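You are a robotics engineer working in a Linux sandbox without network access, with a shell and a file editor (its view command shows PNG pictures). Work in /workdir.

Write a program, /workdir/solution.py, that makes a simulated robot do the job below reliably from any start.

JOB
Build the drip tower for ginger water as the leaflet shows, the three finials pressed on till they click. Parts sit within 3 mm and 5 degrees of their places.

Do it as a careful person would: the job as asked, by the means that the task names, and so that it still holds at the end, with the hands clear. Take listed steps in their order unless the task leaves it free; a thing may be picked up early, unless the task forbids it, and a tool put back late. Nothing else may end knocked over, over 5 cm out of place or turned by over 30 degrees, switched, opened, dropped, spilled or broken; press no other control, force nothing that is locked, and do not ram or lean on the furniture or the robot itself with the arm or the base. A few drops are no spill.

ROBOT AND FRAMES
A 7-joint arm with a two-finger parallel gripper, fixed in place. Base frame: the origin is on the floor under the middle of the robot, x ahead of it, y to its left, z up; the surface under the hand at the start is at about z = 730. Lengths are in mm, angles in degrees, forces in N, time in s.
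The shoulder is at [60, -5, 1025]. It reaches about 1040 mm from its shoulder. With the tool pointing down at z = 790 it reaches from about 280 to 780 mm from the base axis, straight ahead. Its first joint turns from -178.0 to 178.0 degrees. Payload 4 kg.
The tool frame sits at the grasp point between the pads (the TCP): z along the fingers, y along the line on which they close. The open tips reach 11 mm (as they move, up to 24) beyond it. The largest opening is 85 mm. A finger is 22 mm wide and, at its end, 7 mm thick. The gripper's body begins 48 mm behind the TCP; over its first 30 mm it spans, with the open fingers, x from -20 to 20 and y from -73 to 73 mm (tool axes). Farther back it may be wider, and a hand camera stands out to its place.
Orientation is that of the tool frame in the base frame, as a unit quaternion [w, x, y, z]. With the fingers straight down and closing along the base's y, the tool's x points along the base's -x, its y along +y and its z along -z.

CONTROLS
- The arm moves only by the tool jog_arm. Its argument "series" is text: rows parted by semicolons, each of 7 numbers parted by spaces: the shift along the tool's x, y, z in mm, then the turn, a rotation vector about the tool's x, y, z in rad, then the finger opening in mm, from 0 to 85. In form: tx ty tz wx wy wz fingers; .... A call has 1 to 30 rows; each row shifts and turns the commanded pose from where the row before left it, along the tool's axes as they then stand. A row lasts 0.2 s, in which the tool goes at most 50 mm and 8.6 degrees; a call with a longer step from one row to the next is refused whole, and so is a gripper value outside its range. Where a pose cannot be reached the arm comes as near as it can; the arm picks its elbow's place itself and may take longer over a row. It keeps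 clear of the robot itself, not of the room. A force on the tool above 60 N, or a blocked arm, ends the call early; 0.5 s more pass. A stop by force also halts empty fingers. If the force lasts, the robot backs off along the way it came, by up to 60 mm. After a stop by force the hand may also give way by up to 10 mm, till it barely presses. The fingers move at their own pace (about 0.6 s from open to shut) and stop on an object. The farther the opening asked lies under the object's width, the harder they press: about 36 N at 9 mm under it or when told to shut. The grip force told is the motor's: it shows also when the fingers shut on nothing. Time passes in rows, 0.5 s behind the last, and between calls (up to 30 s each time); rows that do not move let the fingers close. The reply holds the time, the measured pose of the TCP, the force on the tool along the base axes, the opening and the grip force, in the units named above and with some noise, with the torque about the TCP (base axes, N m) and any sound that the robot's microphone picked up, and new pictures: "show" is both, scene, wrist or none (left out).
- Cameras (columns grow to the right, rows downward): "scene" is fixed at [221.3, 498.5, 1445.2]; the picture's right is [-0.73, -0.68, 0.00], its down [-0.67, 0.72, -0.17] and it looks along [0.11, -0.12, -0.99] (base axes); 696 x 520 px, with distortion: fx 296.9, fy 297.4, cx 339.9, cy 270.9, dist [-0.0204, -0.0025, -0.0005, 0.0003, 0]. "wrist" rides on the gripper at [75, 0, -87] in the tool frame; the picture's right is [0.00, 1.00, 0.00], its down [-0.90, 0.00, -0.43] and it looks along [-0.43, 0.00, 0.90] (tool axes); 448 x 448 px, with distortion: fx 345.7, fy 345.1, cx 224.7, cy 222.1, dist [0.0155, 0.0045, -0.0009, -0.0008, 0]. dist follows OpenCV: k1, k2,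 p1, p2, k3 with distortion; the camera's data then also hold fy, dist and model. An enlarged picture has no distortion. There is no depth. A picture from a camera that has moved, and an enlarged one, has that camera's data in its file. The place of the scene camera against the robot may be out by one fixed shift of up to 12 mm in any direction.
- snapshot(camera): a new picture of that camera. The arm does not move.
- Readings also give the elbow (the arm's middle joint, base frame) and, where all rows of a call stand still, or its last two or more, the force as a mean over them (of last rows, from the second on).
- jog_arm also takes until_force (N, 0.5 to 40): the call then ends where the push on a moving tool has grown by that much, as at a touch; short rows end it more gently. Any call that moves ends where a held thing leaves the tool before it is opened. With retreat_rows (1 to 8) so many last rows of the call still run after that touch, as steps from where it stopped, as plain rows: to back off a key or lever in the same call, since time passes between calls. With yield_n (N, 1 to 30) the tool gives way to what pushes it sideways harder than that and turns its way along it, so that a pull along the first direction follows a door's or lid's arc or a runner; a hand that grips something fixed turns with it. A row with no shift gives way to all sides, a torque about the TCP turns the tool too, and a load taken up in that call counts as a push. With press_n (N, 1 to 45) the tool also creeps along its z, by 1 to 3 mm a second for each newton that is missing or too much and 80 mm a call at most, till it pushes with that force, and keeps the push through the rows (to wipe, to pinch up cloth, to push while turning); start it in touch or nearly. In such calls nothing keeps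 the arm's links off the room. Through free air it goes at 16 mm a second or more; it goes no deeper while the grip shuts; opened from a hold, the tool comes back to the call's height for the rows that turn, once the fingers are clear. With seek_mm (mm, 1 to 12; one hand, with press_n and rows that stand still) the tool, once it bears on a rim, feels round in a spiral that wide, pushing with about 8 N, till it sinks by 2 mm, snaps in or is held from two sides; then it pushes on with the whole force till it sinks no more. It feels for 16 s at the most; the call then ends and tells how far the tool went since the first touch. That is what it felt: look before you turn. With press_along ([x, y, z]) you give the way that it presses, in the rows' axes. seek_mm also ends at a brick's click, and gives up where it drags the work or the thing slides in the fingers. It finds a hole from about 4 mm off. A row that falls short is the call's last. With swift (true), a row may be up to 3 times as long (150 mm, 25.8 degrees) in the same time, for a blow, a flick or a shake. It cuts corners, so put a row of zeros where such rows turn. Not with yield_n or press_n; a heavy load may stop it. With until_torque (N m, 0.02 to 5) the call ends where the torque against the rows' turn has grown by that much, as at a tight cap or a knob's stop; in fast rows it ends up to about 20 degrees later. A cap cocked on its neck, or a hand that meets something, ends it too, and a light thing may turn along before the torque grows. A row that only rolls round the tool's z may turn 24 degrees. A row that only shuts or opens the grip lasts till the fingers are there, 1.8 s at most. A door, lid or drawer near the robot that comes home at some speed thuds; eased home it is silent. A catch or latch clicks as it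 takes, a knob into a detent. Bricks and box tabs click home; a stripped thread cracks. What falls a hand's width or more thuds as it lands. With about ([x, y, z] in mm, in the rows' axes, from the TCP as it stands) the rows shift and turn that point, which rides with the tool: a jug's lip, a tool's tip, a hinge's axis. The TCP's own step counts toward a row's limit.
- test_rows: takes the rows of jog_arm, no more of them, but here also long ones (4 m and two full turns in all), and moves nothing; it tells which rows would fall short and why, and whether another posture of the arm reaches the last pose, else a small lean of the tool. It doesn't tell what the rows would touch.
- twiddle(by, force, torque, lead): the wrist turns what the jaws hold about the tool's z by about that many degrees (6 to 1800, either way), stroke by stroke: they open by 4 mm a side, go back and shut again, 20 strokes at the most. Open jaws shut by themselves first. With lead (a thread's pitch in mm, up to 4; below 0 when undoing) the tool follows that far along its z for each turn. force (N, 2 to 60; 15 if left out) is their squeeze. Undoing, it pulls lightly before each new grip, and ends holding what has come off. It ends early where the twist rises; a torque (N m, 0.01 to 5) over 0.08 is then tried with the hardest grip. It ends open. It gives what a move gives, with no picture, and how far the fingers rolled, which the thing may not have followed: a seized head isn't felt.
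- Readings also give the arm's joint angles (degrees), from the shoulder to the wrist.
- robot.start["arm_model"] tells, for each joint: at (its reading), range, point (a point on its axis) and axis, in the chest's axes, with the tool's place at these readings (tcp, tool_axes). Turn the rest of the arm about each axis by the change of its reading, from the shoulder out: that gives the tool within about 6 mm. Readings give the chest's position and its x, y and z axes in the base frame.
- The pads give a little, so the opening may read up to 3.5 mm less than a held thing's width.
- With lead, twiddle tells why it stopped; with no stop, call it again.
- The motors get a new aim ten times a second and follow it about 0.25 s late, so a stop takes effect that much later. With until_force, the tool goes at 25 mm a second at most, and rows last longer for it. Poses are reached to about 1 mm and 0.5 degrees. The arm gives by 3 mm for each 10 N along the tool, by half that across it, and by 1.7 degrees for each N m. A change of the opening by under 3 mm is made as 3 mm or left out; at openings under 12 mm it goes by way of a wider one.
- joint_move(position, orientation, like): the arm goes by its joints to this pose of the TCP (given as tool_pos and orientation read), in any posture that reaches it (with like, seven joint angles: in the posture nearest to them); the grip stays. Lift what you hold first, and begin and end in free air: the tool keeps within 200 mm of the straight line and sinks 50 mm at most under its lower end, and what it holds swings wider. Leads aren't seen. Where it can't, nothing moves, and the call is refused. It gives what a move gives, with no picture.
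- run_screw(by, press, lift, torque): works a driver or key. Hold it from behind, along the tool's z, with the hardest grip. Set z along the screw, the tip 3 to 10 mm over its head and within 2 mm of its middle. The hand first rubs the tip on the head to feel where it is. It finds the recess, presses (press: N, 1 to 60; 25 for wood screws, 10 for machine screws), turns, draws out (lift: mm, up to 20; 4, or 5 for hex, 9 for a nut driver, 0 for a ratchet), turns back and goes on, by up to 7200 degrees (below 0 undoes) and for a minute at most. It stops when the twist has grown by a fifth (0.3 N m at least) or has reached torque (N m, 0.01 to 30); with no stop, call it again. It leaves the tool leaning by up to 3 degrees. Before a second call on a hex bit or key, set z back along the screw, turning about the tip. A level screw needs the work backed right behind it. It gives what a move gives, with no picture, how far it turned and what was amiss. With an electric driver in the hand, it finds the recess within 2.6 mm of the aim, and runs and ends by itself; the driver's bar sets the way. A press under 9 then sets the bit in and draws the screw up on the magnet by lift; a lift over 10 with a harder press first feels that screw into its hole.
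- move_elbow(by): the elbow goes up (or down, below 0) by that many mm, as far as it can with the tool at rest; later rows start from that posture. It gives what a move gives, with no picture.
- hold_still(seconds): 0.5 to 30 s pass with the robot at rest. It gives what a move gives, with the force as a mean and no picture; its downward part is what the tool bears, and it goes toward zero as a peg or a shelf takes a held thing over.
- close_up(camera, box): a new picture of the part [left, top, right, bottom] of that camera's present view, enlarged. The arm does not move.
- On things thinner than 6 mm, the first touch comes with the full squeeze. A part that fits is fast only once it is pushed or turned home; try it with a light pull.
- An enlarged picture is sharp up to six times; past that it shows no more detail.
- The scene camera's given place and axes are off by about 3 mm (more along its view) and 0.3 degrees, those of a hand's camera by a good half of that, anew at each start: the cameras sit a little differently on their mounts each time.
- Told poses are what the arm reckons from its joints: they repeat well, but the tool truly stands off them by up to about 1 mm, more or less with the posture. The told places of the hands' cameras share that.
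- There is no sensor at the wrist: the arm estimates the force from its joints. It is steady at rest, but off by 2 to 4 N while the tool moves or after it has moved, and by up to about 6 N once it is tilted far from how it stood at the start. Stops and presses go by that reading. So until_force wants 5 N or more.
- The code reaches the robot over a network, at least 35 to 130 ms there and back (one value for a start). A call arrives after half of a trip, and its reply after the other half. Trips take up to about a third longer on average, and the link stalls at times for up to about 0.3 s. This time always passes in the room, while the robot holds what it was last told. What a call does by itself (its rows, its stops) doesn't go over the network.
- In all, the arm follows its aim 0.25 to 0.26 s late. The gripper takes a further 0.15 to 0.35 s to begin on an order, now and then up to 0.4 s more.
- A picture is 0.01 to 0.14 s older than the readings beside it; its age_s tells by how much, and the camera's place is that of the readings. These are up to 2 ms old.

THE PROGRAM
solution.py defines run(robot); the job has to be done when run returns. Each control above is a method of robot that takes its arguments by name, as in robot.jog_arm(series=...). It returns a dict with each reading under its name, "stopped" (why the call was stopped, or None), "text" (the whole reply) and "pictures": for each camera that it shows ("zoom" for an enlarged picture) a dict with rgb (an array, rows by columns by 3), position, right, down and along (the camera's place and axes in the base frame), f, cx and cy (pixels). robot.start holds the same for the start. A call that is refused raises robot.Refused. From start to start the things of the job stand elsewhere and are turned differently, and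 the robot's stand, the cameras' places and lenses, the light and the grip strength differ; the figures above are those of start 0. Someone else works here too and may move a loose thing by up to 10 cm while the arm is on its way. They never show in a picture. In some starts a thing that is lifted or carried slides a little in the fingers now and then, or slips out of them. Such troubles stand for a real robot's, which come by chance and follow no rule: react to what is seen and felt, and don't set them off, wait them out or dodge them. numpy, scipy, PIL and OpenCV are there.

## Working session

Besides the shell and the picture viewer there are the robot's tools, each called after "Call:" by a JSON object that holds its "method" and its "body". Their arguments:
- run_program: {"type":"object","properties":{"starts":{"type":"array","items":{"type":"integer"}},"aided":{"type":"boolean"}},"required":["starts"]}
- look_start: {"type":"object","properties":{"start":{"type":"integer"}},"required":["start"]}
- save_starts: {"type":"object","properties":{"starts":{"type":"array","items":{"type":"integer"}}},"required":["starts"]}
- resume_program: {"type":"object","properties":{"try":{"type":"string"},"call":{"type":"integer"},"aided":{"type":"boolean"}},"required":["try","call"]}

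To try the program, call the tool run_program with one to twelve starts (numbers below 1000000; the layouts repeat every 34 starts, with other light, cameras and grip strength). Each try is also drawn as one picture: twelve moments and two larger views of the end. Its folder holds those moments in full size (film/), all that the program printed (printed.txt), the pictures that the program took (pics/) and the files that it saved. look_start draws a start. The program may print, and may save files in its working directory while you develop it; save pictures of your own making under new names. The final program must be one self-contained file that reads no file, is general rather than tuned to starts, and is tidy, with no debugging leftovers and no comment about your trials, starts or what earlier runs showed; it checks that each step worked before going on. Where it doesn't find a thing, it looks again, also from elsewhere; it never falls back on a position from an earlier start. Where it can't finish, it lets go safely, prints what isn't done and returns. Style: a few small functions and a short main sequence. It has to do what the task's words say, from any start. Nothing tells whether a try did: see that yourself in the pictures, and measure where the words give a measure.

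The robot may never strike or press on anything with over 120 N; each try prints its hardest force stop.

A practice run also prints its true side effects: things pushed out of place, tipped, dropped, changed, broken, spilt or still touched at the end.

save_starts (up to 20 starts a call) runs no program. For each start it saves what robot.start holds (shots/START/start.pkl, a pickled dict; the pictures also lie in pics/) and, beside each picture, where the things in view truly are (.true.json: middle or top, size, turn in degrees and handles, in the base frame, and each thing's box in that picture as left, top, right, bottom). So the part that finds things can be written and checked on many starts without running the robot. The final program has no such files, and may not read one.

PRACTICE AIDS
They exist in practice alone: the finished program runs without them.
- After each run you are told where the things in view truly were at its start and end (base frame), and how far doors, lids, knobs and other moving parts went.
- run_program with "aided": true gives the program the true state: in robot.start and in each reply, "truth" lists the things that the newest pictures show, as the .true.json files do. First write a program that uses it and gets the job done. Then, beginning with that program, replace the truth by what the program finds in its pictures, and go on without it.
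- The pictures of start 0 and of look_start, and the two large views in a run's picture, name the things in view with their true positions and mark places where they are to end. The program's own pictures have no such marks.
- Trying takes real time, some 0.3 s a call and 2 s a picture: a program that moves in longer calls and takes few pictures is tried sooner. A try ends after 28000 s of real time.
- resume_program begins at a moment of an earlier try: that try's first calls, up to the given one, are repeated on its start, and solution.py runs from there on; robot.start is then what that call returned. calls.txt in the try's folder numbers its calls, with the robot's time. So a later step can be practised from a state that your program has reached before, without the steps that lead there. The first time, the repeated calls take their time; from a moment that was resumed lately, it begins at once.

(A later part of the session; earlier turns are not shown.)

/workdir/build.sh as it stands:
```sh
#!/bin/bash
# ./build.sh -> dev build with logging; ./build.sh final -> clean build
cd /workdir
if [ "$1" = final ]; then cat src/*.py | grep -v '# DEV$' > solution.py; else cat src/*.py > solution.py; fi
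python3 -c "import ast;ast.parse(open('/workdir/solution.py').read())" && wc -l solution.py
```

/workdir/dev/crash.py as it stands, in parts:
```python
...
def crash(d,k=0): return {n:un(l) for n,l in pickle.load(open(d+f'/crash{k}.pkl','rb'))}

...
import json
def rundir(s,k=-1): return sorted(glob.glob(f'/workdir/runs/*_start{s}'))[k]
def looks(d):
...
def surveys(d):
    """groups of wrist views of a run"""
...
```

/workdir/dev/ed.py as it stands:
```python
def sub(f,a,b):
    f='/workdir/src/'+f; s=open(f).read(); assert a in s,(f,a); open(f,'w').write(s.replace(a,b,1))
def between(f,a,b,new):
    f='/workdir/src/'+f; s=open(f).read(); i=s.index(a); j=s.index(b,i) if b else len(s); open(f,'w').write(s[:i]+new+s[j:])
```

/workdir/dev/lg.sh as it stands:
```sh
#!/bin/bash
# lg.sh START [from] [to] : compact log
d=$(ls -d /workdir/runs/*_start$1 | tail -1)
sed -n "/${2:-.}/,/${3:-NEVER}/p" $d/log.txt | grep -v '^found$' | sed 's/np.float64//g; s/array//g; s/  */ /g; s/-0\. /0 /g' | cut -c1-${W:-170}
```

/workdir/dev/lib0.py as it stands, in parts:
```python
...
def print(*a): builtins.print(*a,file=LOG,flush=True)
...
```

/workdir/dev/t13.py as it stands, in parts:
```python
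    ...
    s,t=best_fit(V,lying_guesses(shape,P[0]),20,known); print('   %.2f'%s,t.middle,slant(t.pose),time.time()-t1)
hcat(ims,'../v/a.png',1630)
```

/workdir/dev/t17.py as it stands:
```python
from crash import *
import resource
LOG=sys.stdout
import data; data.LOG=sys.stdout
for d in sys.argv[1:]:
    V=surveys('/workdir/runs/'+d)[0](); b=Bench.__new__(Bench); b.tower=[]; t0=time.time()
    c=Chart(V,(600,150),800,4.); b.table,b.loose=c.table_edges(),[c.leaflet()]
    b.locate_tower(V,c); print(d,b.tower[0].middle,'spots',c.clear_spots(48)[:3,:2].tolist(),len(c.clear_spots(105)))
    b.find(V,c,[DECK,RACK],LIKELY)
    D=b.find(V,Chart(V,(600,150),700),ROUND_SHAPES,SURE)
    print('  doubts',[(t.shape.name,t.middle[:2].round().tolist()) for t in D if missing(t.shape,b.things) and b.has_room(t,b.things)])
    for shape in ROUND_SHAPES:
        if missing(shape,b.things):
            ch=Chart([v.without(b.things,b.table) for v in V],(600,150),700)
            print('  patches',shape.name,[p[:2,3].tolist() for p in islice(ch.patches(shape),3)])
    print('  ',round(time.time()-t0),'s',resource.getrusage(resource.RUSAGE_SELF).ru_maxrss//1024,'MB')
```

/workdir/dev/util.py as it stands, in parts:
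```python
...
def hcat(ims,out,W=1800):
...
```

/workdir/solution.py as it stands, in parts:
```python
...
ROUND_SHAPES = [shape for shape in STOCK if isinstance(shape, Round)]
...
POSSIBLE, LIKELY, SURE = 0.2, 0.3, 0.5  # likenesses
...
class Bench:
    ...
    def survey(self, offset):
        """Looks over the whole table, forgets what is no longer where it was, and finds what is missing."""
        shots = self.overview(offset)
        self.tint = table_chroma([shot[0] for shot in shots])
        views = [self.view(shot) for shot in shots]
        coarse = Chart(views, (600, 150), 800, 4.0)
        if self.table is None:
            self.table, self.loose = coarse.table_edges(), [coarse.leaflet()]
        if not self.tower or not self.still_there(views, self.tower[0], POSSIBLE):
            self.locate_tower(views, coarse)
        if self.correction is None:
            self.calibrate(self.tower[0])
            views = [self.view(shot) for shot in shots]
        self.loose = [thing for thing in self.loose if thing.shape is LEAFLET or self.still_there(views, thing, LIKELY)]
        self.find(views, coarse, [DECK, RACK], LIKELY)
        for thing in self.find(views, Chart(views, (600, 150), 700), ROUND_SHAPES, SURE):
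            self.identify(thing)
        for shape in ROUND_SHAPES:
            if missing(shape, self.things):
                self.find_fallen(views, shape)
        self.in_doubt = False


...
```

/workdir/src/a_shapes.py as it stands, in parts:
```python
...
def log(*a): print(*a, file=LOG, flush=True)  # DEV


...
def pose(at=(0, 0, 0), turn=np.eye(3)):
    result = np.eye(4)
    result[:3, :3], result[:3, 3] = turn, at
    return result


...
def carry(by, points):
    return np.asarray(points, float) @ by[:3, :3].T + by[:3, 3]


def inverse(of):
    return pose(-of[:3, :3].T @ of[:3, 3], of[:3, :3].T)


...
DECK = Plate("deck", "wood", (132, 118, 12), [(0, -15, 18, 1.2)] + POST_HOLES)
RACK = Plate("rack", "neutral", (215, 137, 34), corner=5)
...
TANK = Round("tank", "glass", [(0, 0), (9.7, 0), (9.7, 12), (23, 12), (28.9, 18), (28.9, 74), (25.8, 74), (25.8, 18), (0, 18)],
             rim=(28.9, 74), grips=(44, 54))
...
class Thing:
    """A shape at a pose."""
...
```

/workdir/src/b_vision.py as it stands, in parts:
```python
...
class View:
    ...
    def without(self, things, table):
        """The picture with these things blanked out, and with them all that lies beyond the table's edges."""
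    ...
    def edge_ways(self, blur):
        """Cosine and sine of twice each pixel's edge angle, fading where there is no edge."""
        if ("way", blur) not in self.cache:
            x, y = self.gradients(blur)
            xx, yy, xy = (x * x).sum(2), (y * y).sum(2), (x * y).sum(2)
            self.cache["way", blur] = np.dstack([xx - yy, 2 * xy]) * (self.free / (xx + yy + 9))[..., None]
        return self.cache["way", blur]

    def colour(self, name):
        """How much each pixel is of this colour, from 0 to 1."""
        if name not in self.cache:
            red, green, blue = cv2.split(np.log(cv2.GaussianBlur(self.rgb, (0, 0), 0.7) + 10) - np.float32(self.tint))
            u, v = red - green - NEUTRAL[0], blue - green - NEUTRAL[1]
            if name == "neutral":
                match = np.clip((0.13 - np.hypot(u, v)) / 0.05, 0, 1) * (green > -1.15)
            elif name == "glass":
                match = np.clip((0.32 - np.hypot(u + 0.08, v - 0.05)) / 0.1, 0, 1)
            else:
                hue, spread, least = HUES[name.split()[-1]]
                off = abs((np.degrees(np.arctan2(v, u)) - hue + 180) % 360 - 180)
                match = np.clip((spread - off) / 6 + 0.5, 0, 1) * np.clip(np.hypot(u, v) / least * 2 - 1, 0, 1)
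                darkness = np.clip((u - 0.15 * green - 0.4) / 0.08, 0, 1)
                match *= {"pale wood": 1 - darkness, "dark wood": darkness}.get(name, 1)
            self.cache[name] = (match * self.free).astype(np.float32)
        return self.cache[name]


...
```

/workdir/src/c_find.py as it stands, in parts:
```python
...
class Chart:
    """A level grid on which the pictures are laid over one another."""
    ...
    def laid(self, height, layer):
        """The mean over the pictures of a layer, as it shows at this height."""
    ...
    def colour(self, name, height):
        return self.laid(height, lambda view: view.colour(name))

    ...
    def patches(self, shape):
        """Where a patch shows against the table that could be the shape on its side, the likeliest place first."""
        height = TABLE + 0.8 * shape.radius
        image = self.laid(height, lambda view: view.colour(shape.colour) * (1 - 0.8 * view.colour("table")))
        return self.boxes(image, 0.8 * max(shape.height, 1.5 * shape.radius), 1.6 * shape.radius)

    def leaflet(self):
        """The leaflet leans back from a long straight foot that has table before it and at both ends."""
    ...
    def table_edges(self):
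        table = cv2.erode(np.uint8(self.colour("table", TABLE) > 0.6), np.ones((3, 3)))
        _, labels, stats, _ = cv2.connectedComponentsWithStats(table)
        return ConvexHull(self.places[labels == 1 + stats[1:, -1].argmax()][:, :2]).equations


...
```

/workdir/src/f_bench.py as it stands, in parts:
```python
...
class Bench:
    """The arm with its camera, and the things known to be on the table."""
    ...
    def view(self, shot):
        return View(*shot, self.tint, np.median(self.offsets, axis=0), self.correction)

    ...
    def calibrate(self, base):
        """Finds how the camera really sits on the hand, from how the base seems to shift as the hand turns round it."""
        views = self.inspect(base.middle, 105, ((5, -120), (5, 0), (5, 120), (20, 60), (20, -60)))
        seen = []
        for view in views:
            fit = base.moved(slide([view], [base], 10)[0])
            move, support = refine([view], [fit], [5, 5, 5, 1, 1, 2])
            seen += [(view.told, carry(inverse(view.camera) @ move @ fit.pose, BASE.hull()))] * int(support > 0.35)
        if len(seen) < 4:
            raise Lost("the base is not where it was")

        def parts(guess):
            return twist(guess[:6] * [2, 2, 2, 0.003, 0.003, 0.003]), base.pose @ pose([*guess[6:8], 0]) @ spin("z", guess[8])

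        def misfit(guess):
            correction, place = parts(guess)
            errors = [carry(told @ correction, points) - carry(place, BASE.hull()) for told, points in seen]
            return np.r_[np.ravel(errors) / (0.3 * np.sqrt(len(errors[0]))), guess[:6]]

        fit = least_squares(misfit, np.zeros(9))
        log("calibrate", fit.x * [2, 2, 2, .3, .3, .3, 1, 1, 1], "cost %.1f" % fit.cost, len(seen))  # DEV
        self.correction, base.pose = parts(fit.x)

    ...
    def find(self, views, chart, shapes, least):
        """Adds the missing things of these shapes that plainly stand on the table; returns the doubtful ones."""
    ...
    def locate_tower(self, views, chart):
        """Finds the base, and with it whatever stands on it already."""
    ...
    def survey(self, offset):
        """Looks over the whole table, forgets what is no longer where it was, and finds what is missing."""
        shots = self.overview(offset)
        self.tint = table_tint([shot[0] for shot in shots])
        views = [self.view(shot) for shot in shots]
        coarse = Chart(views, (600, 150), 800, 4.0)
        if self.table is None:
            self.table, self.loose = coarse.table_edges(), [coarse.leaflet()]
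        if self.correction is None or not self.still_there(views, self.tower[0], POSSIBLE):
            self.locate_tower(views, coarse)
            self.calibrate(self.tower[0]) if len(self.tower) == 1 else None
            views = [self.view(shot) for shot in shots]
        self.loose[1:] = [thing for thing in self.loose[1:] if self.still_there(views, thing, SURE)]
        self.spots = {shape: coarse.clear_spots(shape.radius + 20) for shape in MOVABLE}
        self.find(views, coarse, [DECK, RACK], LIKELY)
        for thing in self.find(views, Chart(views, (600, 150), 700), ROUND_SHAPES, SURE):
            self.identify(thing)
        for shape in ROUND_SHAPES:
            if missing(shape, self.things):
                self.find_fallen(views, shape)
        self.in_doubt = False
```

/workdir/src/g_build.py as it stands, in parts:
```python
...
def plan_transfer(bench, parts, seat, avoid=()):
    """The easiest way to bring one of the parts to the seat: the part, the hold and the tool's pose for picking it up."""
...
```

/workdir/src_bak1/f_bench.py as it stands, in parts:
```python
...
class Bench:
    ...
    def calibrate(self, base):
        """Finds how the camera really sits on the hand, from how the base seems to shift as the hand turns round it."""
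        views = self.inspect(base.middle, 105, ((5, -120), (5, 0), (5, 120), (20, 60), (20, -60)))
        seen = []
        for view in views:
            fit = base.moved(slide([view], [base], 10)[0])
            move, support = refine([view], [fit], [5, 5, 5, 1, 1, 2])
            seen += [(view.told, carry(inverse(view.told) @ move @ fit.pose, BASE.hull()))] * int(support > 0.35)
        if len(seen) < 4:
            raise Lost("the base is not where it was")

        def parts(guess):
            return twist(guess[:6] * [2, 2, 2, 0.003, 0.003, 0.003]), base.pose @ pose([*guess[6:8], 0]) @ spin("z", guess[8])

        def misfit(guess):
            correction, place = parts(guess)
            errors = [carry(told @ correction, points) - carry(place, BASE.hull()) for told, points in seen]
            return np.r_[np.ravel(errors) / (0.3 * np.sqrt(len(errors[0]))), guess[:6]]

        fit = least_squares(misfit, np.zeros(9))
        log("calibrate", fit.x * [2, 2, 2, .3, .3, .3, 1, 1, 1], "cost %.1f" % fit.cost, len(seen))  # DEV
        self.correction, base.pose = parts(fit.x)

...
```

```bash
cd /workdir/dev && cat > t18.py <<'E'
from crash import *
ims=[]
for d in sys.argv[1:]:
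    V=surveys('/workdir/runs/'+d)[0](); b=Bench.__new__(Bench); b.tower=[]; t0=time.time()
    c=Chart(V,(600,150),800,4.); b.table,b.loose=c.table_edges(),[c.leaflet()]
    b.locate_tower(V,c); b.find(V,c,[DECK,RACK],LIKELY)
    b.find(V,Chart(V,(600,150),700),[s for s in ROUND_SHAPES if s.colour!='glass'],SURE)
    ch=Chart([v.without(b.things,b.table) for v in V],(600,250),450)
    rgb=Chart(V,(600,250),450).laid(755,lambda v:v.rgb*v.free[...,None])
    def uv(v):
        r,g,bl=cv2.split(np.log(cv2.GaussianBlur(v.rgb,(0,0),1.5)+10)-np.float32(v.tint)); return np.dstack([r-g,bl-g,g*.2])*v.free[...,None]
    U=ch.laid(755,uv)
    E=ch.laid(755,lambda v:np.linalg.norm(v.edge_ways(.9),axis=-1))
    ims+=[Image.fromarray(x.clip(0,255).astype('u1')).convert('RGB') for x in (rgb*1.3,128+U[...,0]*1000,128+U[...,1]*1000,E*400)]
hcat(ims,'../v/a.png',1830)
E
python3 t18.py 024_start8 023_start16
```

```text
(no output)
```

View /workdir/v/a.png

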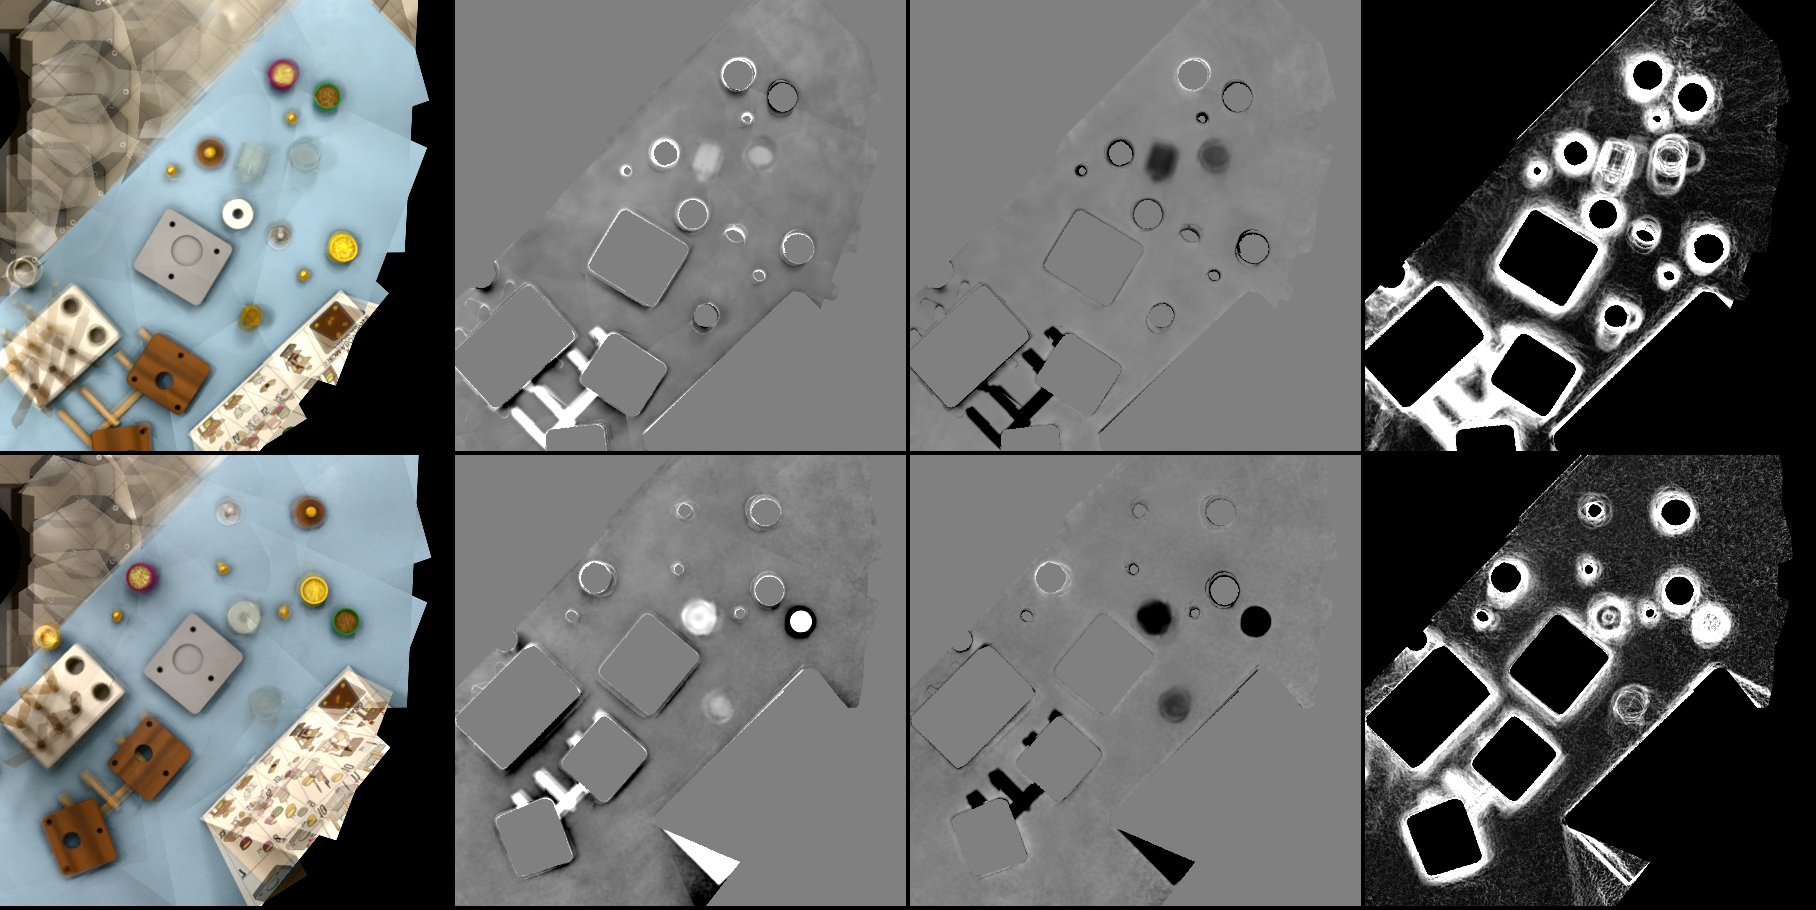

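```bash
cd /workdir/dev && python3 - <<'E'
from ed import *
sub('b_vision.py','''            elif name == "glass":''','''            elif name == "no table":
                match = np.clip(np.maximum(red - green, green - blue) / 0.1, 0, 1)
            elif name == "glass":''')
sub('c_find.py','view.colour(shape.colour) * (1 - 0.8 * view.colour("table"))','view.colour(shape.colour) * view.colour("no table")')
sub('f_bench.py','shape.radius + 20)','shape.radius + 15)')
E
python3 t17.py 024_start8 024_start26 024_start20 023_start0 | grep -E "patches|doubts" | sed 's/\. / /g; s/  */ /g; s/ 730\.\]/]/g'; cat > t19.py <<'E'
from crash import *
import data; data.LOG=sys.stdout
# plan checks for far parts
for s,k in ((18,0),(19,1)):
    C=crash(rundir(s),k); f=C['plan_transfer']; B=f['bench']; seat=f['seat']
    b=Bench.__new__(Bench); b.tower,b.loose=B['tower'],B['loose']; parts=[t for t in b.loose if t.shape is seat.shape]
    t=time.time(); print(s,plan_transfer(b,parts,seat) is not None,time.time()-t)
    if s==18:
        tank=[t for t in b.loose if t.shape is TANK][0]; print(plan_transfer(b,[tank],Thing(TANK,pose([500,-100,730]))) is not None)
        b.loose.remove(tank); print(plan_transfer(b,parts,seat) is not None)
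E
python3 t19.py; cd ..; ./build.sh
```

```text
 doubts [('dark post', [256.0, 537.0])]
 patches dark post []
 patches tank [[652.0, 120.0], [564.0, 98.0], [708.0, 276.0]]
 doubts [('tank', [643.0, 250.0])]
 patches valve [[182.0, 256.0], [636.0, 608.0], [646.0, 590.0]]
 patches tank [[642.0, 252.0], [622.0, 602.0], [610.0, 616.0]]
 doubts [('tank', [707.0, -136.0])]
 patches tank [[706.0, -136.0], [414.0, 814.0], [426.0, 844.0]]
 patches lid [[664.0, 656.0], [454.0, 116.0], [674.0, 642.0]]
 doubts [('carafe', [433.0, 242.0]), ('dark post', [175.0, 564.0]), ('cumin basket', [691.0, -31.0]), ('tank', [790.0, 106.0]), ('lid', [728.0, 235.0]), ('carafe', [791.0, 99.0]), ('funnel', [212.0, 354.0])]
 patches carafe [[218.0, 358.0], [790.0, 104.0], [436.0, 242.0]]
 patches funnel [[216.0, 358.0]]
 patches cumin basket [[674.0, -36.0], [674.0, -24.0], [658.0, -22.0]]
 patches dark post [[746.0, 228.0], [744.0, 264.0], [746.0, 242.0]]
 patches tank [[218.0, 360.0], [790.0, 106.0], [438.0, 244.0]]
 patches lid [[692.0, -30.0], [732.0, 234.0], [324.0, 728.0]]
plan cost 6.6 ('slant 32 w 54', array([ 2.9,  0. , 35. ]), array([912.2, -73. , 743. ]))
18 True 0.7031917572021484
plan cost 1.2 ('slant 16 w 58', array([ 0.1,  0. , 63.8]), array([814.1, -35.9, 767. ]))
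True
plan cost 4.8 ('slant 32 w 54', array([ 2.9,  0. , 35. ]), array([912.2, -73. , 743. ]))
True
plan cost 5.9 ('slant 32 w 22', array([ 4.9,  0. , 44.1]), array([ 933.9, -104.5,  744. ]))
19 True 0.6904573440551758
1426 solution.py
```

```bash
cd /workdir/dev && python3 - <<'E'
from ed import *
sub('f_bench.py','''            self.calibrate(self.tower[0]) if len(self.tower) == 1 else None
            views = [self.view(shot) for shot in shots]
''','''        if self.correction is None:
            self.calibrate(self.tower[0])
            for view in views:
                view.camera = view.told @ self.correction
''')
sub('f_bench.py','carry(inverse(view.camera) @ move','carry(inverse(view.told) @ move')
E
cd .. && ./build.sh
```

```text
1428 solution.py
```

Call:
{"method": "run_program", "body": {"starts": [1,8,9,17,18,26]}}

```text
start 1: the program ran to its end; ended at 1332 s after 891 calls; force stops 0; side effects: none; picture: runs/025_start1/film.png
truly, at the start (base frame, mm): tower base middle [448.0, 193.0, 741.0], turned 69.0 degrees; pale post middle [414.0, 519.0, 811.0], turned -87.0 degrees; dark post middle [476.0, 522.0, 814.0], turned -87.0 degrees; pale post middle [417.0, 469.0, 811.0], turned -87.0 degrees; dark post middle [479.0, 473.0, 814.0], turned -87.0 degrees; pale post middle [420.0, 419.0, 811.0], turned -87.0 degrees; dark post middle [482.0, 423.0, 814.0], turned -87.0 degrees; tower deck middle [679.0, 616.0, 744.0], turned -25.0 degrees; tower deck middle [631.0, 398.0, 748.0], turned -92.0 degrees; ginger basket middle [649.0, 224.0, 747.0], turned -84.0 degrees; cumin basket middle [403.0, -264.0, 743.0], turned -132.0 degrees; lemon peel basket middle [664.0, -233.0, 743.0], turned -85.0 degrees; carafe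 middle [820.0, -132.0, 761.0], turned 9.0 degrees; drip funnel middle [475.0, 626.0, 758.0], turned 96.0 degrees; filter disc middle [683.0, -40.0, 738.0], turned -12.0 degrees; drip valve middle [465.0, 37.0, 754.0], turned -140.0 degrees
truly, at the end (base frame, mm): tower base middle [449.0, 193.0, 741.0], turned 69.0 degrees; pale post middle [407.0, 209.0, 799.0], turned -122.0 degrees; dark post middle [509.0, 226.0, 921.0], turned -108.0 degrees; pale post middle [509.0, 226.0, 800.0], turned -123.0 degrees; dark post middle [472.0, 128.0, 921.0], turned -108.0 degrees; pale post middle [472.0, 129.0, 800.0], turned -108.0 degrees; dark post middle [407.0, 209.0, 921.0], turned -104.0 degrees; tower deck middle [679.0, 616.0, 744.0], turned -25.0 degrees; tower deck middle [449.0, 193.0, 843.0], turned 69.0 degrees; ginger basket middle [464.0, 188.0, 888.0], turned -75.0 degrees; cumin basket middle [465.0, 188.0, 912.0], turned -63.0 degrees; lemon peel basket middle [465.0, 188.0, 932.0], turned -46.0 degrees; carafe middle [464.0, 189.0, 779.0], turned 79.0 degrees; drip funnel middle [463.0, 188.0, 849.0], turned 61.0 degrees; drip valve middle [465.0, 37.0, 754.0], turned -140.0 degrees; water tank middle [617.0, 87.0, 766.0], turned 45.0 degrees
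Trouble: no grip on the deck leaves the hand room.
Trouble: no grip on the deck leaves the hand room.
Trouble: no grip on the deck leaves the hand room.
Trouble: no grip on the deck leaves the hand room.
Trouble: no grip on the deck leaves the hand room.
Trouble: no grip on the deck leaves the hand room.
Trouble: no grip on the deck leaves the hand room.
Trouble: no grip on the deck leaves the hand room.
Not done: deck not in place, finial not in place, finial not in place, finial not in place, valve not in place, tank not in place, lid not in place

start 8: the program ran to its end; ended at 1492 s after 843 calls; force stops 0; side effects: none; picture: runs/025_start8/film.png
truly, at the start (base frame, mm): tower base middle [515.0, 312.0, 741.0], turned 31.0 degrees; pale post middle [178.0, 524.0, 811.0], turned -43.0 degrees; dark post middle [220.0, 569.0, 814.0], turned -43.0 degrees; pale post middle [215.0, 490.0, 811.0], turned -43.0 degrees; dark post middle [257.0, 535.0, 814.0], turned -43.0 degrees; pale post middle [252.0, 456.0, 811.0], turned -43.0 degrees; dark post middle [294.0, 501.0, 814.0], turned -43.0 degrees; tower deck middle [398.0, 718.0, 742.0], turned 84.0 degrees; tower deck middle [487.0, 546.0, 748.0], turned -147.0 degrees; ginger basket middle [714.0, -54.0, 747.0], turned 166.0 degrees; cumin basket middle [803.0, -9.0, 743.0], turned 10.0 degrees; lemon peel basket middle [835.0, 293.0, 743.0], turned 92.0 degrees; carafe middle [759.0, 112.0, 761.0], turned 119.0 degrees; drip funnel middle [202.0, 347.0, 758.0], turned 119.0 degrees; filter disc middle [711.0, 268.0, 738.0], turned -136.0 degrees; drip valve middle [651.0, 428.0, 754.0], turned 164.0 degrees
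truly, at the end (base frame, mm): tower base middle [515.0, 312.0, 741.0], turned 31.0 degrees; pale post middle [422.0, 401.0, 739.0], turned 63.0 degrees; dark post middle [220.0, 569.0, 814.0], turned -43.0 degrees; pale post middle [494.0, 247.0, 799.0], turned -86.0 degrees; dark post middle [257.0, 535.0, 814.0], turned -43.0 degrees; pale post middle [492.0, 350.0, 799.0], turned 2.0 degrees; dark post middle [294.0, 501.0, 814.0], turned -43.0 degrees; tower deck middle [398.0, 718.0, 742.0], turned 84.0 degrees; tower deck middle [71.0, 634.0, 736.0], turned 31.0 degrees; ginger basket middle [714.0, -54.0, 747.0], turned 166.0 degrees; cumin basket middle [803.0, -9.0, 743.0], turned 10.0 degrees; lemon peel basket middle [835.0, 293.0, 743.0], turned 92.0 degrees; carafe middle [525.0, 300.0, 779.0], turned 135.0 degrees; drip funnel middle [202.0, 347.0, 758.0], turned 119.0 degrees; filter disc middle [711.0, 268.0, 738.0], turned -136.0 degrees; drip valve middle [651.0, 428.0, 754.0], turned 164.0 degrees
Trouble: the pale post slipped out of the fingers.
Trouble: no grip on the pale post leaves the hand room.
Trouble: no grip on the pale post leaves the hand room.
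Trouble: no grip on the pale post leaves the hand room.
Trouble: no grip on the pale post leaves the hand room.
Trouble: no grip on the pale post leaves the hand room.
Trouble: no grip on the pale post leaves the hand room.
Trouble: no grip on the pale post leaves the hand room.
Trouble: no grip on the pale post leaves the hand room.
Not done: pale post not in place, deck not in place, funnel not in place, filter disc not in place, ginger basket not in place, cumin basket not in place, lemon peel basket not in place, dark post not in place, dark post not in place, dark post not in place, deck not in place, finial not in place, finial not in place, finial not in place, valve not in place, tank not in place, lid not in place

start 9: the program ran to its end; ended at 964 s after 654 calls; force stops 0; side effects: none; picture: runs/025_start9/film.png
truly, at the start (base frame, mm): tower base middle [547.0, 266.0, 741.0], turned -45.0 degrees; pale post middle [190.0, 409.0, 811.0], turned -45.0 degrees; dark post middle [233.0, 453.0, 814.0], turned -45.0 degrees; pale post middle [225.0, 373.0, 811.0], turned -45.0 degrees; dark post middle [269.0, 417.0, 814.0], turned -45.0 degrees; pale post middle [260.0, 338.0, 811.0], turned -45.0 degrees; dark post middle [304.0, 382.0, 814.0], turned -45.0 degrees; tower deck middle [187.0, 582.0, 736.0], turned -79.0 degrees; tower deck middle [456.0, 442.0, 748.0], turned -165.0 degrees; ginger basket middle [577.0, -8.0, 747.0], turned -137.0 degrees; cumin basket middle [716.0, 255.0, 743.0], turned -43.0 degrees; lemon peel basket middle [768.0, 70.0, 743.0], turned 48.0 degrees; carafe middle [394.0, 237.0, 761.0], turned 131.0 degrees; drip funnel middle [179.0, 327.0, 751.0], turned -139.0 degrees; filter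 disc middle [821.0, -41.0, 738.0], turned -9.0 degrees; drip valve middle [278.0, 241.0, 754.0], turned 28.0 degrees
truly, at the end (base frame, mm): tower base middle [547.0, 266.0, 741.0], turned -45.0 degrees; pale post middle [579.0, 298.0, 799.0], turned -104.0 degrees; dark post middle [579.0, 298.0, 921.0], turned -103.0 degrees; pale post middle [479.0, 271.0, 799.0], turned -104.0 degrees; dark post middle [480.0, 271.0, 921.0], turned -104.0 degrees; tower deck middle [548.0, 266.0, 843.0], turned -45.0 degrees; tower deck middle [548.0, 267.0, 977.0], turned -45.0 degrees; ginger basket middle [537.0, 256.0, 888.0], turned -107.0 degrees; cumin basket middle [537.0, 257.0, 912.0], turned -27.0 degrees; lemon peel basket middle [538.0, 257.0, 932.0], turned 79.0 degrees; carafe middle [538.0, 256.0, 779.0], turned 131.0 degrees; drip funnel middle [536.0, 256.0, 849.0], turned 137.0 degrees; drip valve middle [536.0, 256.0, 979.0], turned 13.0 degrees; water tank middle [536.0, 256.0, 1026.0], turned 87.0 degrees; tank lid middle [536.0, 256.0, 1071.0], turned -127.0 degrees; finial middle [552.0, 198.0, 994.0], turned -55.0 degrees
The drip tower is built.

start 17: the program ran to its end; ended at 2063 s after 1401 calls; force stops 0; side effects: none; picture: runs/025_start17/film.png
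truly, at the start (base frame, mm): tower base middle [809.0, 94.0, 741.0], turned -142.0 degrees; pale post middle [179.0, 393.0, 811.0], turned -44.0 degrees; dark post middle [222.0, 438.0, 814.0], turned -44.0 degrees; pale post middle [214.0, 358.0, 811.0], turned -44.0 degrees; dark post middle [258.0, 403.0, 814.0], turned -44.0 degrees; pale post middle [250.0, 323.0, 811.0], turned -44.0 degrees; dark post middle [294.0, 368.0, 814.0], turned -44.0 degrees; tower deck middle [276.0, 598.0, 743.0], turned -57.0 degrees; tower deck middle [448.0, 439.0, 748.0], turned 50.0 degrees; ginger basket middle [643.0, 30.0, 747.0], turned 140.0 degrees; cumin basket middle [440.0, 128.0, 743.0], turned -141.0 degrees; lemon peel basket middle [822.0, -99.0, 743.0], turned -170.0 degrees; carafe middle [319.0, 154.0, 761.0], turned -63.0 degrees; drip funnel middle [133.0, 448.0, 758.0], turned 45.0 degrees; filter disc middle [688.0, -125.0, 738.0], turned -69.0 degrees; drip valve middle [608.0, 298.0, 754.0], turned -145.0 degrees
truly, at the end (base frame, mm): tower base middle [809.0, 94.0, 741.0], turned -142.0 degrees; pale post middle [740.0, 98.0, 799.0], turned -111.0 degrees; dark post middle [837.0, 59.0, 921.0], turned -36.0 degrees; pale post middle [823.0, 161.0, 799.0], turned -111.0 degrees; dark post middle [740.0, 97.0, 921.0], turned -96.0 degrees; pale post middle [836.0, 59.0, 799.0], turned -112.0 degrees; dark post middle [822.0, 161.0, 921.0], turned -111.0 degrees; tower deck middle [809.0, 94.0, 843.0], turned -142.0 degrees; tower deck middle [808.0, 94.0, 977.0], turned -142.0 degrees; ginger basket middle [800.0, 106.0, 888.0], turned 147.0 degrees; cumin basket middle [800.0, 106.0, 912.0], turned 166.0 degrees; lemon peel basket middle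 [800.0, 106.0, 932.0], turned -162.0 degrees; carafe middle [801.0, 106.0, 779.0], turned -161.0 degrees; drip funnel middle [800.0, 106.0, 849.0], turned -7.0 degrees; drip valve middle [608.0, 298.0, 754.0], turned -145.0 degrees; water tank middle [487.0, 21.0, 766.0], turned 157.0 degrees
Trouble: the dark post cannot be made out between the fingers.
Trouble: nothing was felt where the seat should be.
Trouble: the finial does not go into its seat.
Trouble: the finial does not go into its seat.
Trouble: the finial does not go into its seat.
Trouble: the finial does not go into its seat.
Trouble: the finial does not go into its seat.
Trouble: the finial does not go into its seat.
Trouble: the finial does not go into its seat.
Not done: finial not in place, finial not in place, finial not in place, valve not in place, tank not in place, lid not in place

start 18: the program ran to its end; ended at 1332 s after 917 calls; force stops 0; side effects: none; picture: runs/025_start18/film.png
truly, at the start (base frame, mm): tower base middle [699.0, 174.0, 741.0], turned 133.0 degrees; pale post middle [279.0, 228.0, 811.0], turned -28.0 degrees; dark post middle [308.0, 282.0, 814.0], turned -28.0 degrees; pale post middle [323.0, 204.0, 811.0], turned -28.0 degrees; dark post middle [352.0, 259.0, 814.0], turned -28.0 degrees; pale post middle [367.0, 180.0, 811.0], turned -28.0 degrees; dark post middle [396.0, 235.0, 814.0], turned -28.0 degrees; tower deck middle [419.0, 500.0, 748.0], turned -174.0 degrees; tower deck middle [546.0, 372.0, 748.0], turned 44.0 degrees; ginger basket middle [492.0, -10.0, 747.0], turned 91.0 degrees; cumin basket middle [913.0, -74.0, 743.0], turned 107.0 degrees; lemon peel basket middle [700.0, -244.0, 743.0], turned -110.0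 degrees; carafe middle [591.0, -116.0, 761.0], turned 148.0 degrees; drip funnel middle [187.0, 327.0, 758.0], turned 154.0 degrees; filter disc middle [836.0, -137.0, 738.0], turned -60.0 degrees; drip valve middle [228.0, 422.0, 754.0], turned 64.0 degrees
truly, at the end (base frame, mm): tower base middle [699.0, 174.0, 741.0], turned 133.0 degrees; pale post middle [697.0, 242.0, 799.0], turned -44.0 degrees; dark post middle [697.0, 242.0, 921.0], turned -45.0 degrees; pale post middle [667.0, 143.0, 800.0], turned -32.0 degrees; dark post middle [667.0, 143.0, 921.0], turned -30.0 degrees; tower deck middle [700.0, 174.0, 843.0], turned 133.0 degrees; tower deck middle [700.0, 174.0, 977.0], turned 133.0 degrees; ginger basket middle [712.0, 185.0, 888.0], turned 104.0 degrees; cumin basket middle [712.0, 186.0, 912.0], turned 31.0 degrees; lemon peel basket middle [712.0, 186.0, 932.0], turned -82.0 degrees; carafe middle [711.0, 184.0, 779.0], turned 176.0 degrees; drip funnel middle [711.0, 185.0, 849.0], turned 92.0 degrees; drip valve middle [710.0, 184.0, 979.0], turned 62.0 degrees; water tank middle [711.0, 184.0, 1027.0], turned 79.0 degrees; tank lid middle [710.0, 184.0, 1071.0], turned -140.0 degrees; finial middle [697.0, 242.0, 994.0], turned 144.0 degrees
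Trouble: the tower is not where it was.
Trouble: the finial does not go into its seat.
Trouble: there is no clear way for the hand.
Not done: a finial did not click

start 26: the program ran to its end; ended at 1671 s after 1041 calls; force stops 0; side effects: none; picture: runs/025_start26/film.png
truly, at the start (base frame, mm): tower base middle [456.0, 253.0, 741.0], turned -134.0 degrees; pale post middle [164.0, 369.0, 811.0], turned -47.0 degrees; dark post middle [209.0, 412.0, 814.0], turned -47.0 degrees; pale post middle [198.0, 333.0, 811.0], turned -47.0 degrees; dark post middle [243.0, 376.0, 814.0], turned -47.0 degrees; pale post middle [233.0, 297.0, 811.0], turned -47.0 degrees; dark post middle [278.0, 339.0, 814.0], turned -47.0 degrees; tower deck middle [77.0, 494.0, 736.0], turned 33.0 degrees; tower deck middle [337.0, 618.0, 748.0], turned -45.0 degrees; ginger basket middle [549.0, 24.0, 747.0], turned -50.0 degrees; cumin basket middle [450.0, 14.0, 743.0], turned -140.0 degrees; lemon peel basket middle [674.0, -42.0, 743.0], turned -10.0 degrees; carafe middle [644.0, -145.0, 761.0], turned 53.0 degrees; drip funnel middle [394.0, 107.0, 758.0], turned -35.0 degrees; filter disc middle [803.0, -130.0, 738.0], turned -70.0 degrees; drip valve middle [184.0, 257.0, 749.0], turned 72.0 degrees
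truly, at the end (base frame, mm): tower base middle [456.0, 253.0, 741.0], turned -134.0 degrees; dark post middle [489.0, 222.0, 921.0], turned -106.0 degrees; pale post middle [460.0, 321.0, 799.0], turned -105.0 degrees; dark post middle [460.0, 321.0, 921.0], turned -105.0 degrees; pale post middle [389.0, 246.0, 800.0], turned -76.0 degrees; dark post middle [389.0, 246.0, 921.0], turned -76.0 degrees; tower deck middle [457.0, 253.0, 843.0], turned -134.0 degrees; tower deck middle [457.0, 253.0, 977.0], turned -134.0 degrees; ginger basket middle [447.0, 264.0, 888.0], turned -19.0 degrees; cumin basket middle [448.0, 264.0, 912.0], turned -108.0 degrees; lemon peel basket middle [448.0, 264.0, 932.0], turned 22.0 degrees; carafe middle [447.0, 264.0, 779.0], turned 99.0 degrees; drip funnel middle [446.0, 263.0, 849.0], turned -19.0 degrees; drip valve middle [184.0, 257.0, 749.0], turned 72.0 degrees; water tank middle [644.0, 250.0, 766.0], turned 76.0 degrees; tank lid middle [787.0, 79.0, 744.0], turned 21.0 degrees
Trouble: no grip on the valve leaves the hand room.
Trouble: no grip on the valve leaves the hand room.
Trouble: no grip on the valve leaves the hand room.
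Trouble: no grip on the valve leaves the hand room.
Trouble: no grip on the valve leaves the hand room.
Trouble: no grip on the valve leaves the hand room.
Trouble: no grip on the valve leaves the hand room.
Trouble: no grip on the valve leaves the hand room.
Not done: valve not in place, tank not in place, lid not in place
```

```bash
cd /workdir/dev; W=150 ./lg.sh 18 "== finial" "== valve" | grep -vE "^ (lag|sight|width)" | sed 's/foot.*//' | awk '!/^ hold/ || ++n<6' | head -70
```

```text
== finial 820.5
plan cost 0.4 ('slant 0 w 22', ([0 , 0. , 30.8]), ([733. , -46.1, 741. ]))
 base 0.83 [ 1.6 0 -2.6] [0. 0.3 0. ]
 hold 0.84 0.93 [ 0.8 -0.2 -1. ] [ 0. -1.5 0 ] 
 SLID
 hold 0.83 0.85 [ 0.5 0.2 -0.8] [0 -1.6 0 ] 
 seat 0.57 [-0.9 0.2 0 ] drift [-0.7 0.8 0 ] ['dark post', 'deck']
 in [0.4 0.5 2.7] [-2.5, -1.8, 2.0]
 in [ 0.9 -0.2 1.6] [-0.3, -2.9, 2.9]
 HEARD snap 876.1
 pressed [ 1.1 -0.1 -0.1] 13.299999999999955 [-2.6, -2.6, 18.1] True
 placed 0.74 [0.1 0.1 1.8] t1.2
== finial 878.7
plan cost 3.8 ('slant 24 w 22', ([ 2.2, 0. , 31.7]), ([523.3, 70.9, 741. ]))
 base 0.90 [ 1.8 0.1 -1.8] [ 0. -9.7 0. ]
 hold 0.89 0.90 [ 0.1 -0.1 -0.3] [0. 0.3 0. ] 
 hold 0.80 0.90 [-5.6 0 7.9] [ 0. 29.3 0. ] 
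 SLID
 move False [ 769.5 167.6 1075.8] None [-0.7, -2.4, -0.3] 20.7 907.4
 seat 0.65 [-0.1 -0.5 0. ] drift [-0.8 0.3 0. ] ['dark post', 'deck']
 move False [ 768.4 167.2 1074.4] None [-1.1, -1.0, 1.2] 20.7 908.5
 in [-13.5 -2.8 53.3] [-1.5, -0.9, -0.1]
 move False [ 765.8 167.1 1080.2] None [-2.2, 0.3, 0.3] 20.7 910.4
 hold 0.85 0.88 [ 0.5 0 -0.3] [ 0. -1.5 0. ] 
 move False [ 765.5 166.2 1080.2] None [-1.8, 0.9, 0.4] 20.7 911.4
 in [-18. -3.6 58. ] [-0.3, -1.0, 0.4]
 move False [ 763.3 165.4 1085.8] None [-0.8, 1.2, -0.8] 20.7 913.3
 SLID
 move False [ 762.5 166.2 1084.8] None [-0.7, -0.1, -1.0] 20.7 914.4
 in [-16.3 -3.7 61.8] [0.8, -1.5, 0.5]
 move False [ 760.3 165.3 1090.5] None [0.0, 0.8, -3.2] 20.7 916.4
 move False [ 759.8 165. 1089.2] None [-0.7, -0.7, -1.1] 20.7 917.5
 in [-21.6 -6.2 65.8] [-2.2, -0.1, 0.4]
 move False [ 757.4 164.5 1093.3] None [0.6, -1.1, 0.9] 20.7 919.7
 move False [ 757.6 164.7 1092.5] None [-0.4, -1.4, 1.1] 20.7 920.7
 in [-23.6 -3.2 69.5] [-0.2, -1.0, -0.2]
 move False [ 754.9 163.6 1097.3] None [0.6, 0.1, -0.7] 20.7 922.6
 move False [ 754.7 163.6 1095.9] None [-0.4, 0.5, -0.7] 20.7 923.6
 in [-25. -6.9 72.8] [-0.7, 0.6, -1.1]
 move False [ 752.2 163. 1100.8] None [-0.9, -0.2, -1.3] 20.7 925.5
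 move False [ 752.6 163.1 1100. ] None [-1.3, -0.1, -1.3] 20.7 926.5
 in [-30.1 -5. 70.8] [-1.3, -0.1, -1.4]
 move False [ 749.7 162.4 1096.2] None [-0.4, 0.6, -2.1] 20.7 929.0
 move False [ 749.7 162.2 1093.9] None [-0.7, -0.3, -1.2] 20.7 930.0
 in [-33.6 -7.2 73.1] [-0.9, 0.3, -0.9]
 move False [ 749. 162.5 1097. ] None [-0.2, -0.6, -1.1] 20.7 931.7
 move False [ 748.4 161.7 1095.8] None [-1.4, 0.9, -0.4] 20.7 933.0
 in [-28.6 -6. 70.1] [-2.8, 0.1, -0.4]
 move False [ 746.6 161.9 1095.2] None [-0.1, -0.8, 0.1] 20.7 935.0
 move False [ 746.7 162.1 1093.6] None [-0.3, -1.2, -0.3] 20.7 936.0
 in [-36.1 -9.8 70.7] [0.3, 0.2, 0.3]
 move False [ 745.6 161.3 1096.2] None [-1.3, 0.7, -1.7] 20.7 937.7
 move False [ 746.1 161.2 1094.7] None [-1.8, 1.4, -1.3] 20.7 938.7
 in [-32.2 -5.4 71.4] [-0.8, 0.9, -0.5]
 move False [ 743.9 160.8 1097.8] None [-0.3, 0.7, -0.4] 20.7 940.6
 SLID
 move False [ 744.2 160.6 1095.8] None [-1.1, 0.8, -0.7] 20.7 941.6
 in [-32. -8.9 61.1] [-0.3, 1.8, 0.3]
 move False [ 741.7 161.1 1089.5] None [-0.7, 0.2, -0.6] 20.7 944.8
 move False [ 742.5 160.5 1087.7] None [-0.8, -0.4, -1.0] 20.7 945.8
 in [-40.3 -7.4 65.1] [0.2, -0.1, -1.1]
 move False [ 740.2 159.9 1093.2] None [-1.5, 1.0, -2.1] 20.7 947.8
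 SLID
 move False [ 740.4 160.2 1091.7] None [-1.5, 0.1, -2.2] 20.7 948.8
 in [-38.2 -11.9 56.9] [-0.8, 0.9, -0.2]
 move False [ 739.4 160.3 1084.5] None [-0.3, 0.1, -1.7] 20.7 952.1
 SLID
 move False [ 739.7 160.5 1082.8] None [-0.7, 0.7, -0.3] 20.7 953.1
 in [-37. -5.2 55.2] [-2.1, 0.2, -0.1]
 move False [ 738.2 160.3 1083.6] None [-2.2, -1.2, -1.1] 20.7 955.8
```

```bash
cd /workdir/dev && W=170 ./lg.sh 17 "== dark post" | grep -vE "^ (lag|sight|width)" | sed 's/foot.*//' | head -62
```

```text
== dark post 552.1
plan cost 2.8 ('slant 24 w 18', ([ 2.2, 0. , 117.7]), ([293.7, 367.7, 814. ]))
 base 0.74 [ 1.5 -0.3 11.5] [ 0.4 -5.9 0.2]
 hold 0.09 0.27 [0 0.1 -0.7] [ 0.1 -1.5 0. ] 
TROUBLE the dark post cannot be made out between the fingers 572.1 [293.3 365.5 960. ]
 in [ 0.6 0 0. ] [-1.2, 2.0, 0.4]
plan cost 3.2 ('slant 24 w 18', ([ 2.2, 0. , 117.7]), ([222.2, 437.6, 814. ]))
 base 0.67 [ 0.3 0.1 -0.7] [ 0.1 -0.3 0.1]
 hold 0.69 0.73 [ 0.9 0.1 -2.3] [0 -0.7 0 ] 
 hold 0.57 0.63 [ 1.8 0. -1.9] [0 0. -0.] 
 seat 0.86 [ 0.5 -0.6 0. ] drift [ 0.1 -0.6 0. ] ['pale post', 'deck', 'funnel', 'ginger basket', 'cumin basket', 'lemon peel basket']
 in [0.2 0.2 0.5] [-1.4, 0.6, 1.3]
 placed 0.65 [0 0.3 0.5] t0.2
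== dark post 639.3
plan cost 2.8 ('slant 24 w 18', ([ 2.2, 0. , 117.7]), ([293.7, 367.2, 814. ]))
 base 0.68 [-0.3 0.6 0.3] [ 0.5 0 0.2]
 hold 0.75 0.77 [-0.4 -0.6 0.1] [0. 0.1 0. ] 
 hold 0.61 0.64 [ 0.1 -0.2 -0.7] [-0.1 0. -0.1] 
 seat 0.66 [ 0.2 -0.1 0 ] drift [ 0.3 -0.8 0 ] ['pale post', 'deck', 'funnel', 'ginger basket', 'cumin basket', 'lemon peel basket']
 in [-0.3 0.2 0.3] [-0.7, 0.9, 1.1]
 placed 0.64 [0. 0.3 0.2] t0.4
== dark post 686.9
plan cost 0.3 ('slant 8 w 18', ([ 0.7, 0. , 117. ]), ([257.9, 402.9, 814. ]))
 base 0.62 [-1.3 0.3 -0.6] [ 0.4 -1.5 0.1]
 hold 0.61 0.65 [ 0.8 0 -1.3] [ 0. -0.6 0. ] 
 hold 0.70 0.77 [0.7 0.5 1.2] [-0.1 1.6 0 ] 
 SLID
 seat 0.52 [0.8 0.6 0. ] drift [ 1.1 -0.2 0. ] ['pale post', 'deck', 'funnel', 'ginger basket', 'cumin basket', 'lemon peel basket']
 in [ 0.3 0.1 -0.9] [-0.1, -0.3, 0.1]
 placed 0.68 [-2.3 -0.5 -1.5] t0.2
== deck 731.5
plan cost inf None
plan cost 3.0 ('slant 0 w 52', ([ 40.1, -15. , 22.1]), ([448.5, 439.8, 748.3]))
 base 0.77 [ 0.5 0.3 -0.1] [ 0. 0. -0.4]
 hold 0.76 0.76 [-0.1 0.2 0.4] [ 0.1 -0.1 0 ] 
 hold 0.73 0.74 [-0.4 0.1 0.1] [ 0.1 0 -0.1] 
 in [0.3 1.3 0.4] [-0.6, 0.3, -0.4]
plan cost 9.9 ('slant 24 w 31', ([ 7.4, -43.7, 27.3]), ([ 84., 594., 736.]))
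 base 0.76 [0 1.1 0 ] [0.1 0. 0.3]
 hold 0.64 0.66 [ 0. 0 0.3] [-0.1 -0.4 -0.1] 
 hold 0.65 0.66 [-0.4 -0.4 -0.2] [-0.1 -0.1 0. ] 
 in [ 0.3 -0.8 0.9] [0.0, 0.7, -1.3]
 placed 0.73 [-0.3 0 0 ] t0.4
== finial 831.7
plan cost 5.7 ('slant 32 w 22', ([ 4.9, 0. , 31.2]), ([599. , -29.2, 741. ]))
 base 0.94 [ 2. 0. -3.5] [0 1.4 0 ]
 hold 0.78 0.94 [-0.5 0.5 0.5] [0 -1.5 0 ] 
 SLID
 hold 0.78 0.89 [ 0.9 -0.4 -0.9] [0. 0.5 0. ] 
 SLID
 seat 0.99 [-1. -0.5 0 ] drift [ 0. -0.6 0 ] ['dark post', 'deck']
 in [0.9 0.3 2. ] [-1.3, 0.3, 1.0]
TROUBLE nothing was felt where the seat should be 882.9 [ 815.9 55.5 1012.7]
 move False [ 95.2 401.1 1078.8] None [0.2, 1.0, -1.7] 85.1 895.1
 identify tank [487.6 21.1 767. ] finial 0.04 [487. 21. 741.] t0| tank 0.59 [487. 21. 767.] t0|
 identify finial [844.6 409.9 741. ] finial 0.02 [860. 409. 741.] t0| finial 0.04 [852. 402. 740.] t89|
 identify finial [634. 646. 740.5] finial 0.01 [641. 647. 741.] t0| finial 0.04 [628. 651. 740.] t87|
 identify finial [610. 638. 740.5] finial 0.02 [626. 655. 741.] t0| finial 0.06 [590. 632. 741.] t90|
 identify finial [590. 630. 740.5] finial 0.08 [597. 635. 741.] t0| finial 0.09 [596. 635. 740.] t91|
plan cost 5.8 ('slant 32 w 22', ([ 4.9, 0. , 31.2]), ([ 581.6, -120.7, 741. ]))
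 base 0.94 [ 2.6 0.1 -3.8] [0 -0.8 0 ]
 hold 0.90 0.99 [-0.3 0.4 0.7] [0 -0.5 0 ] 
```

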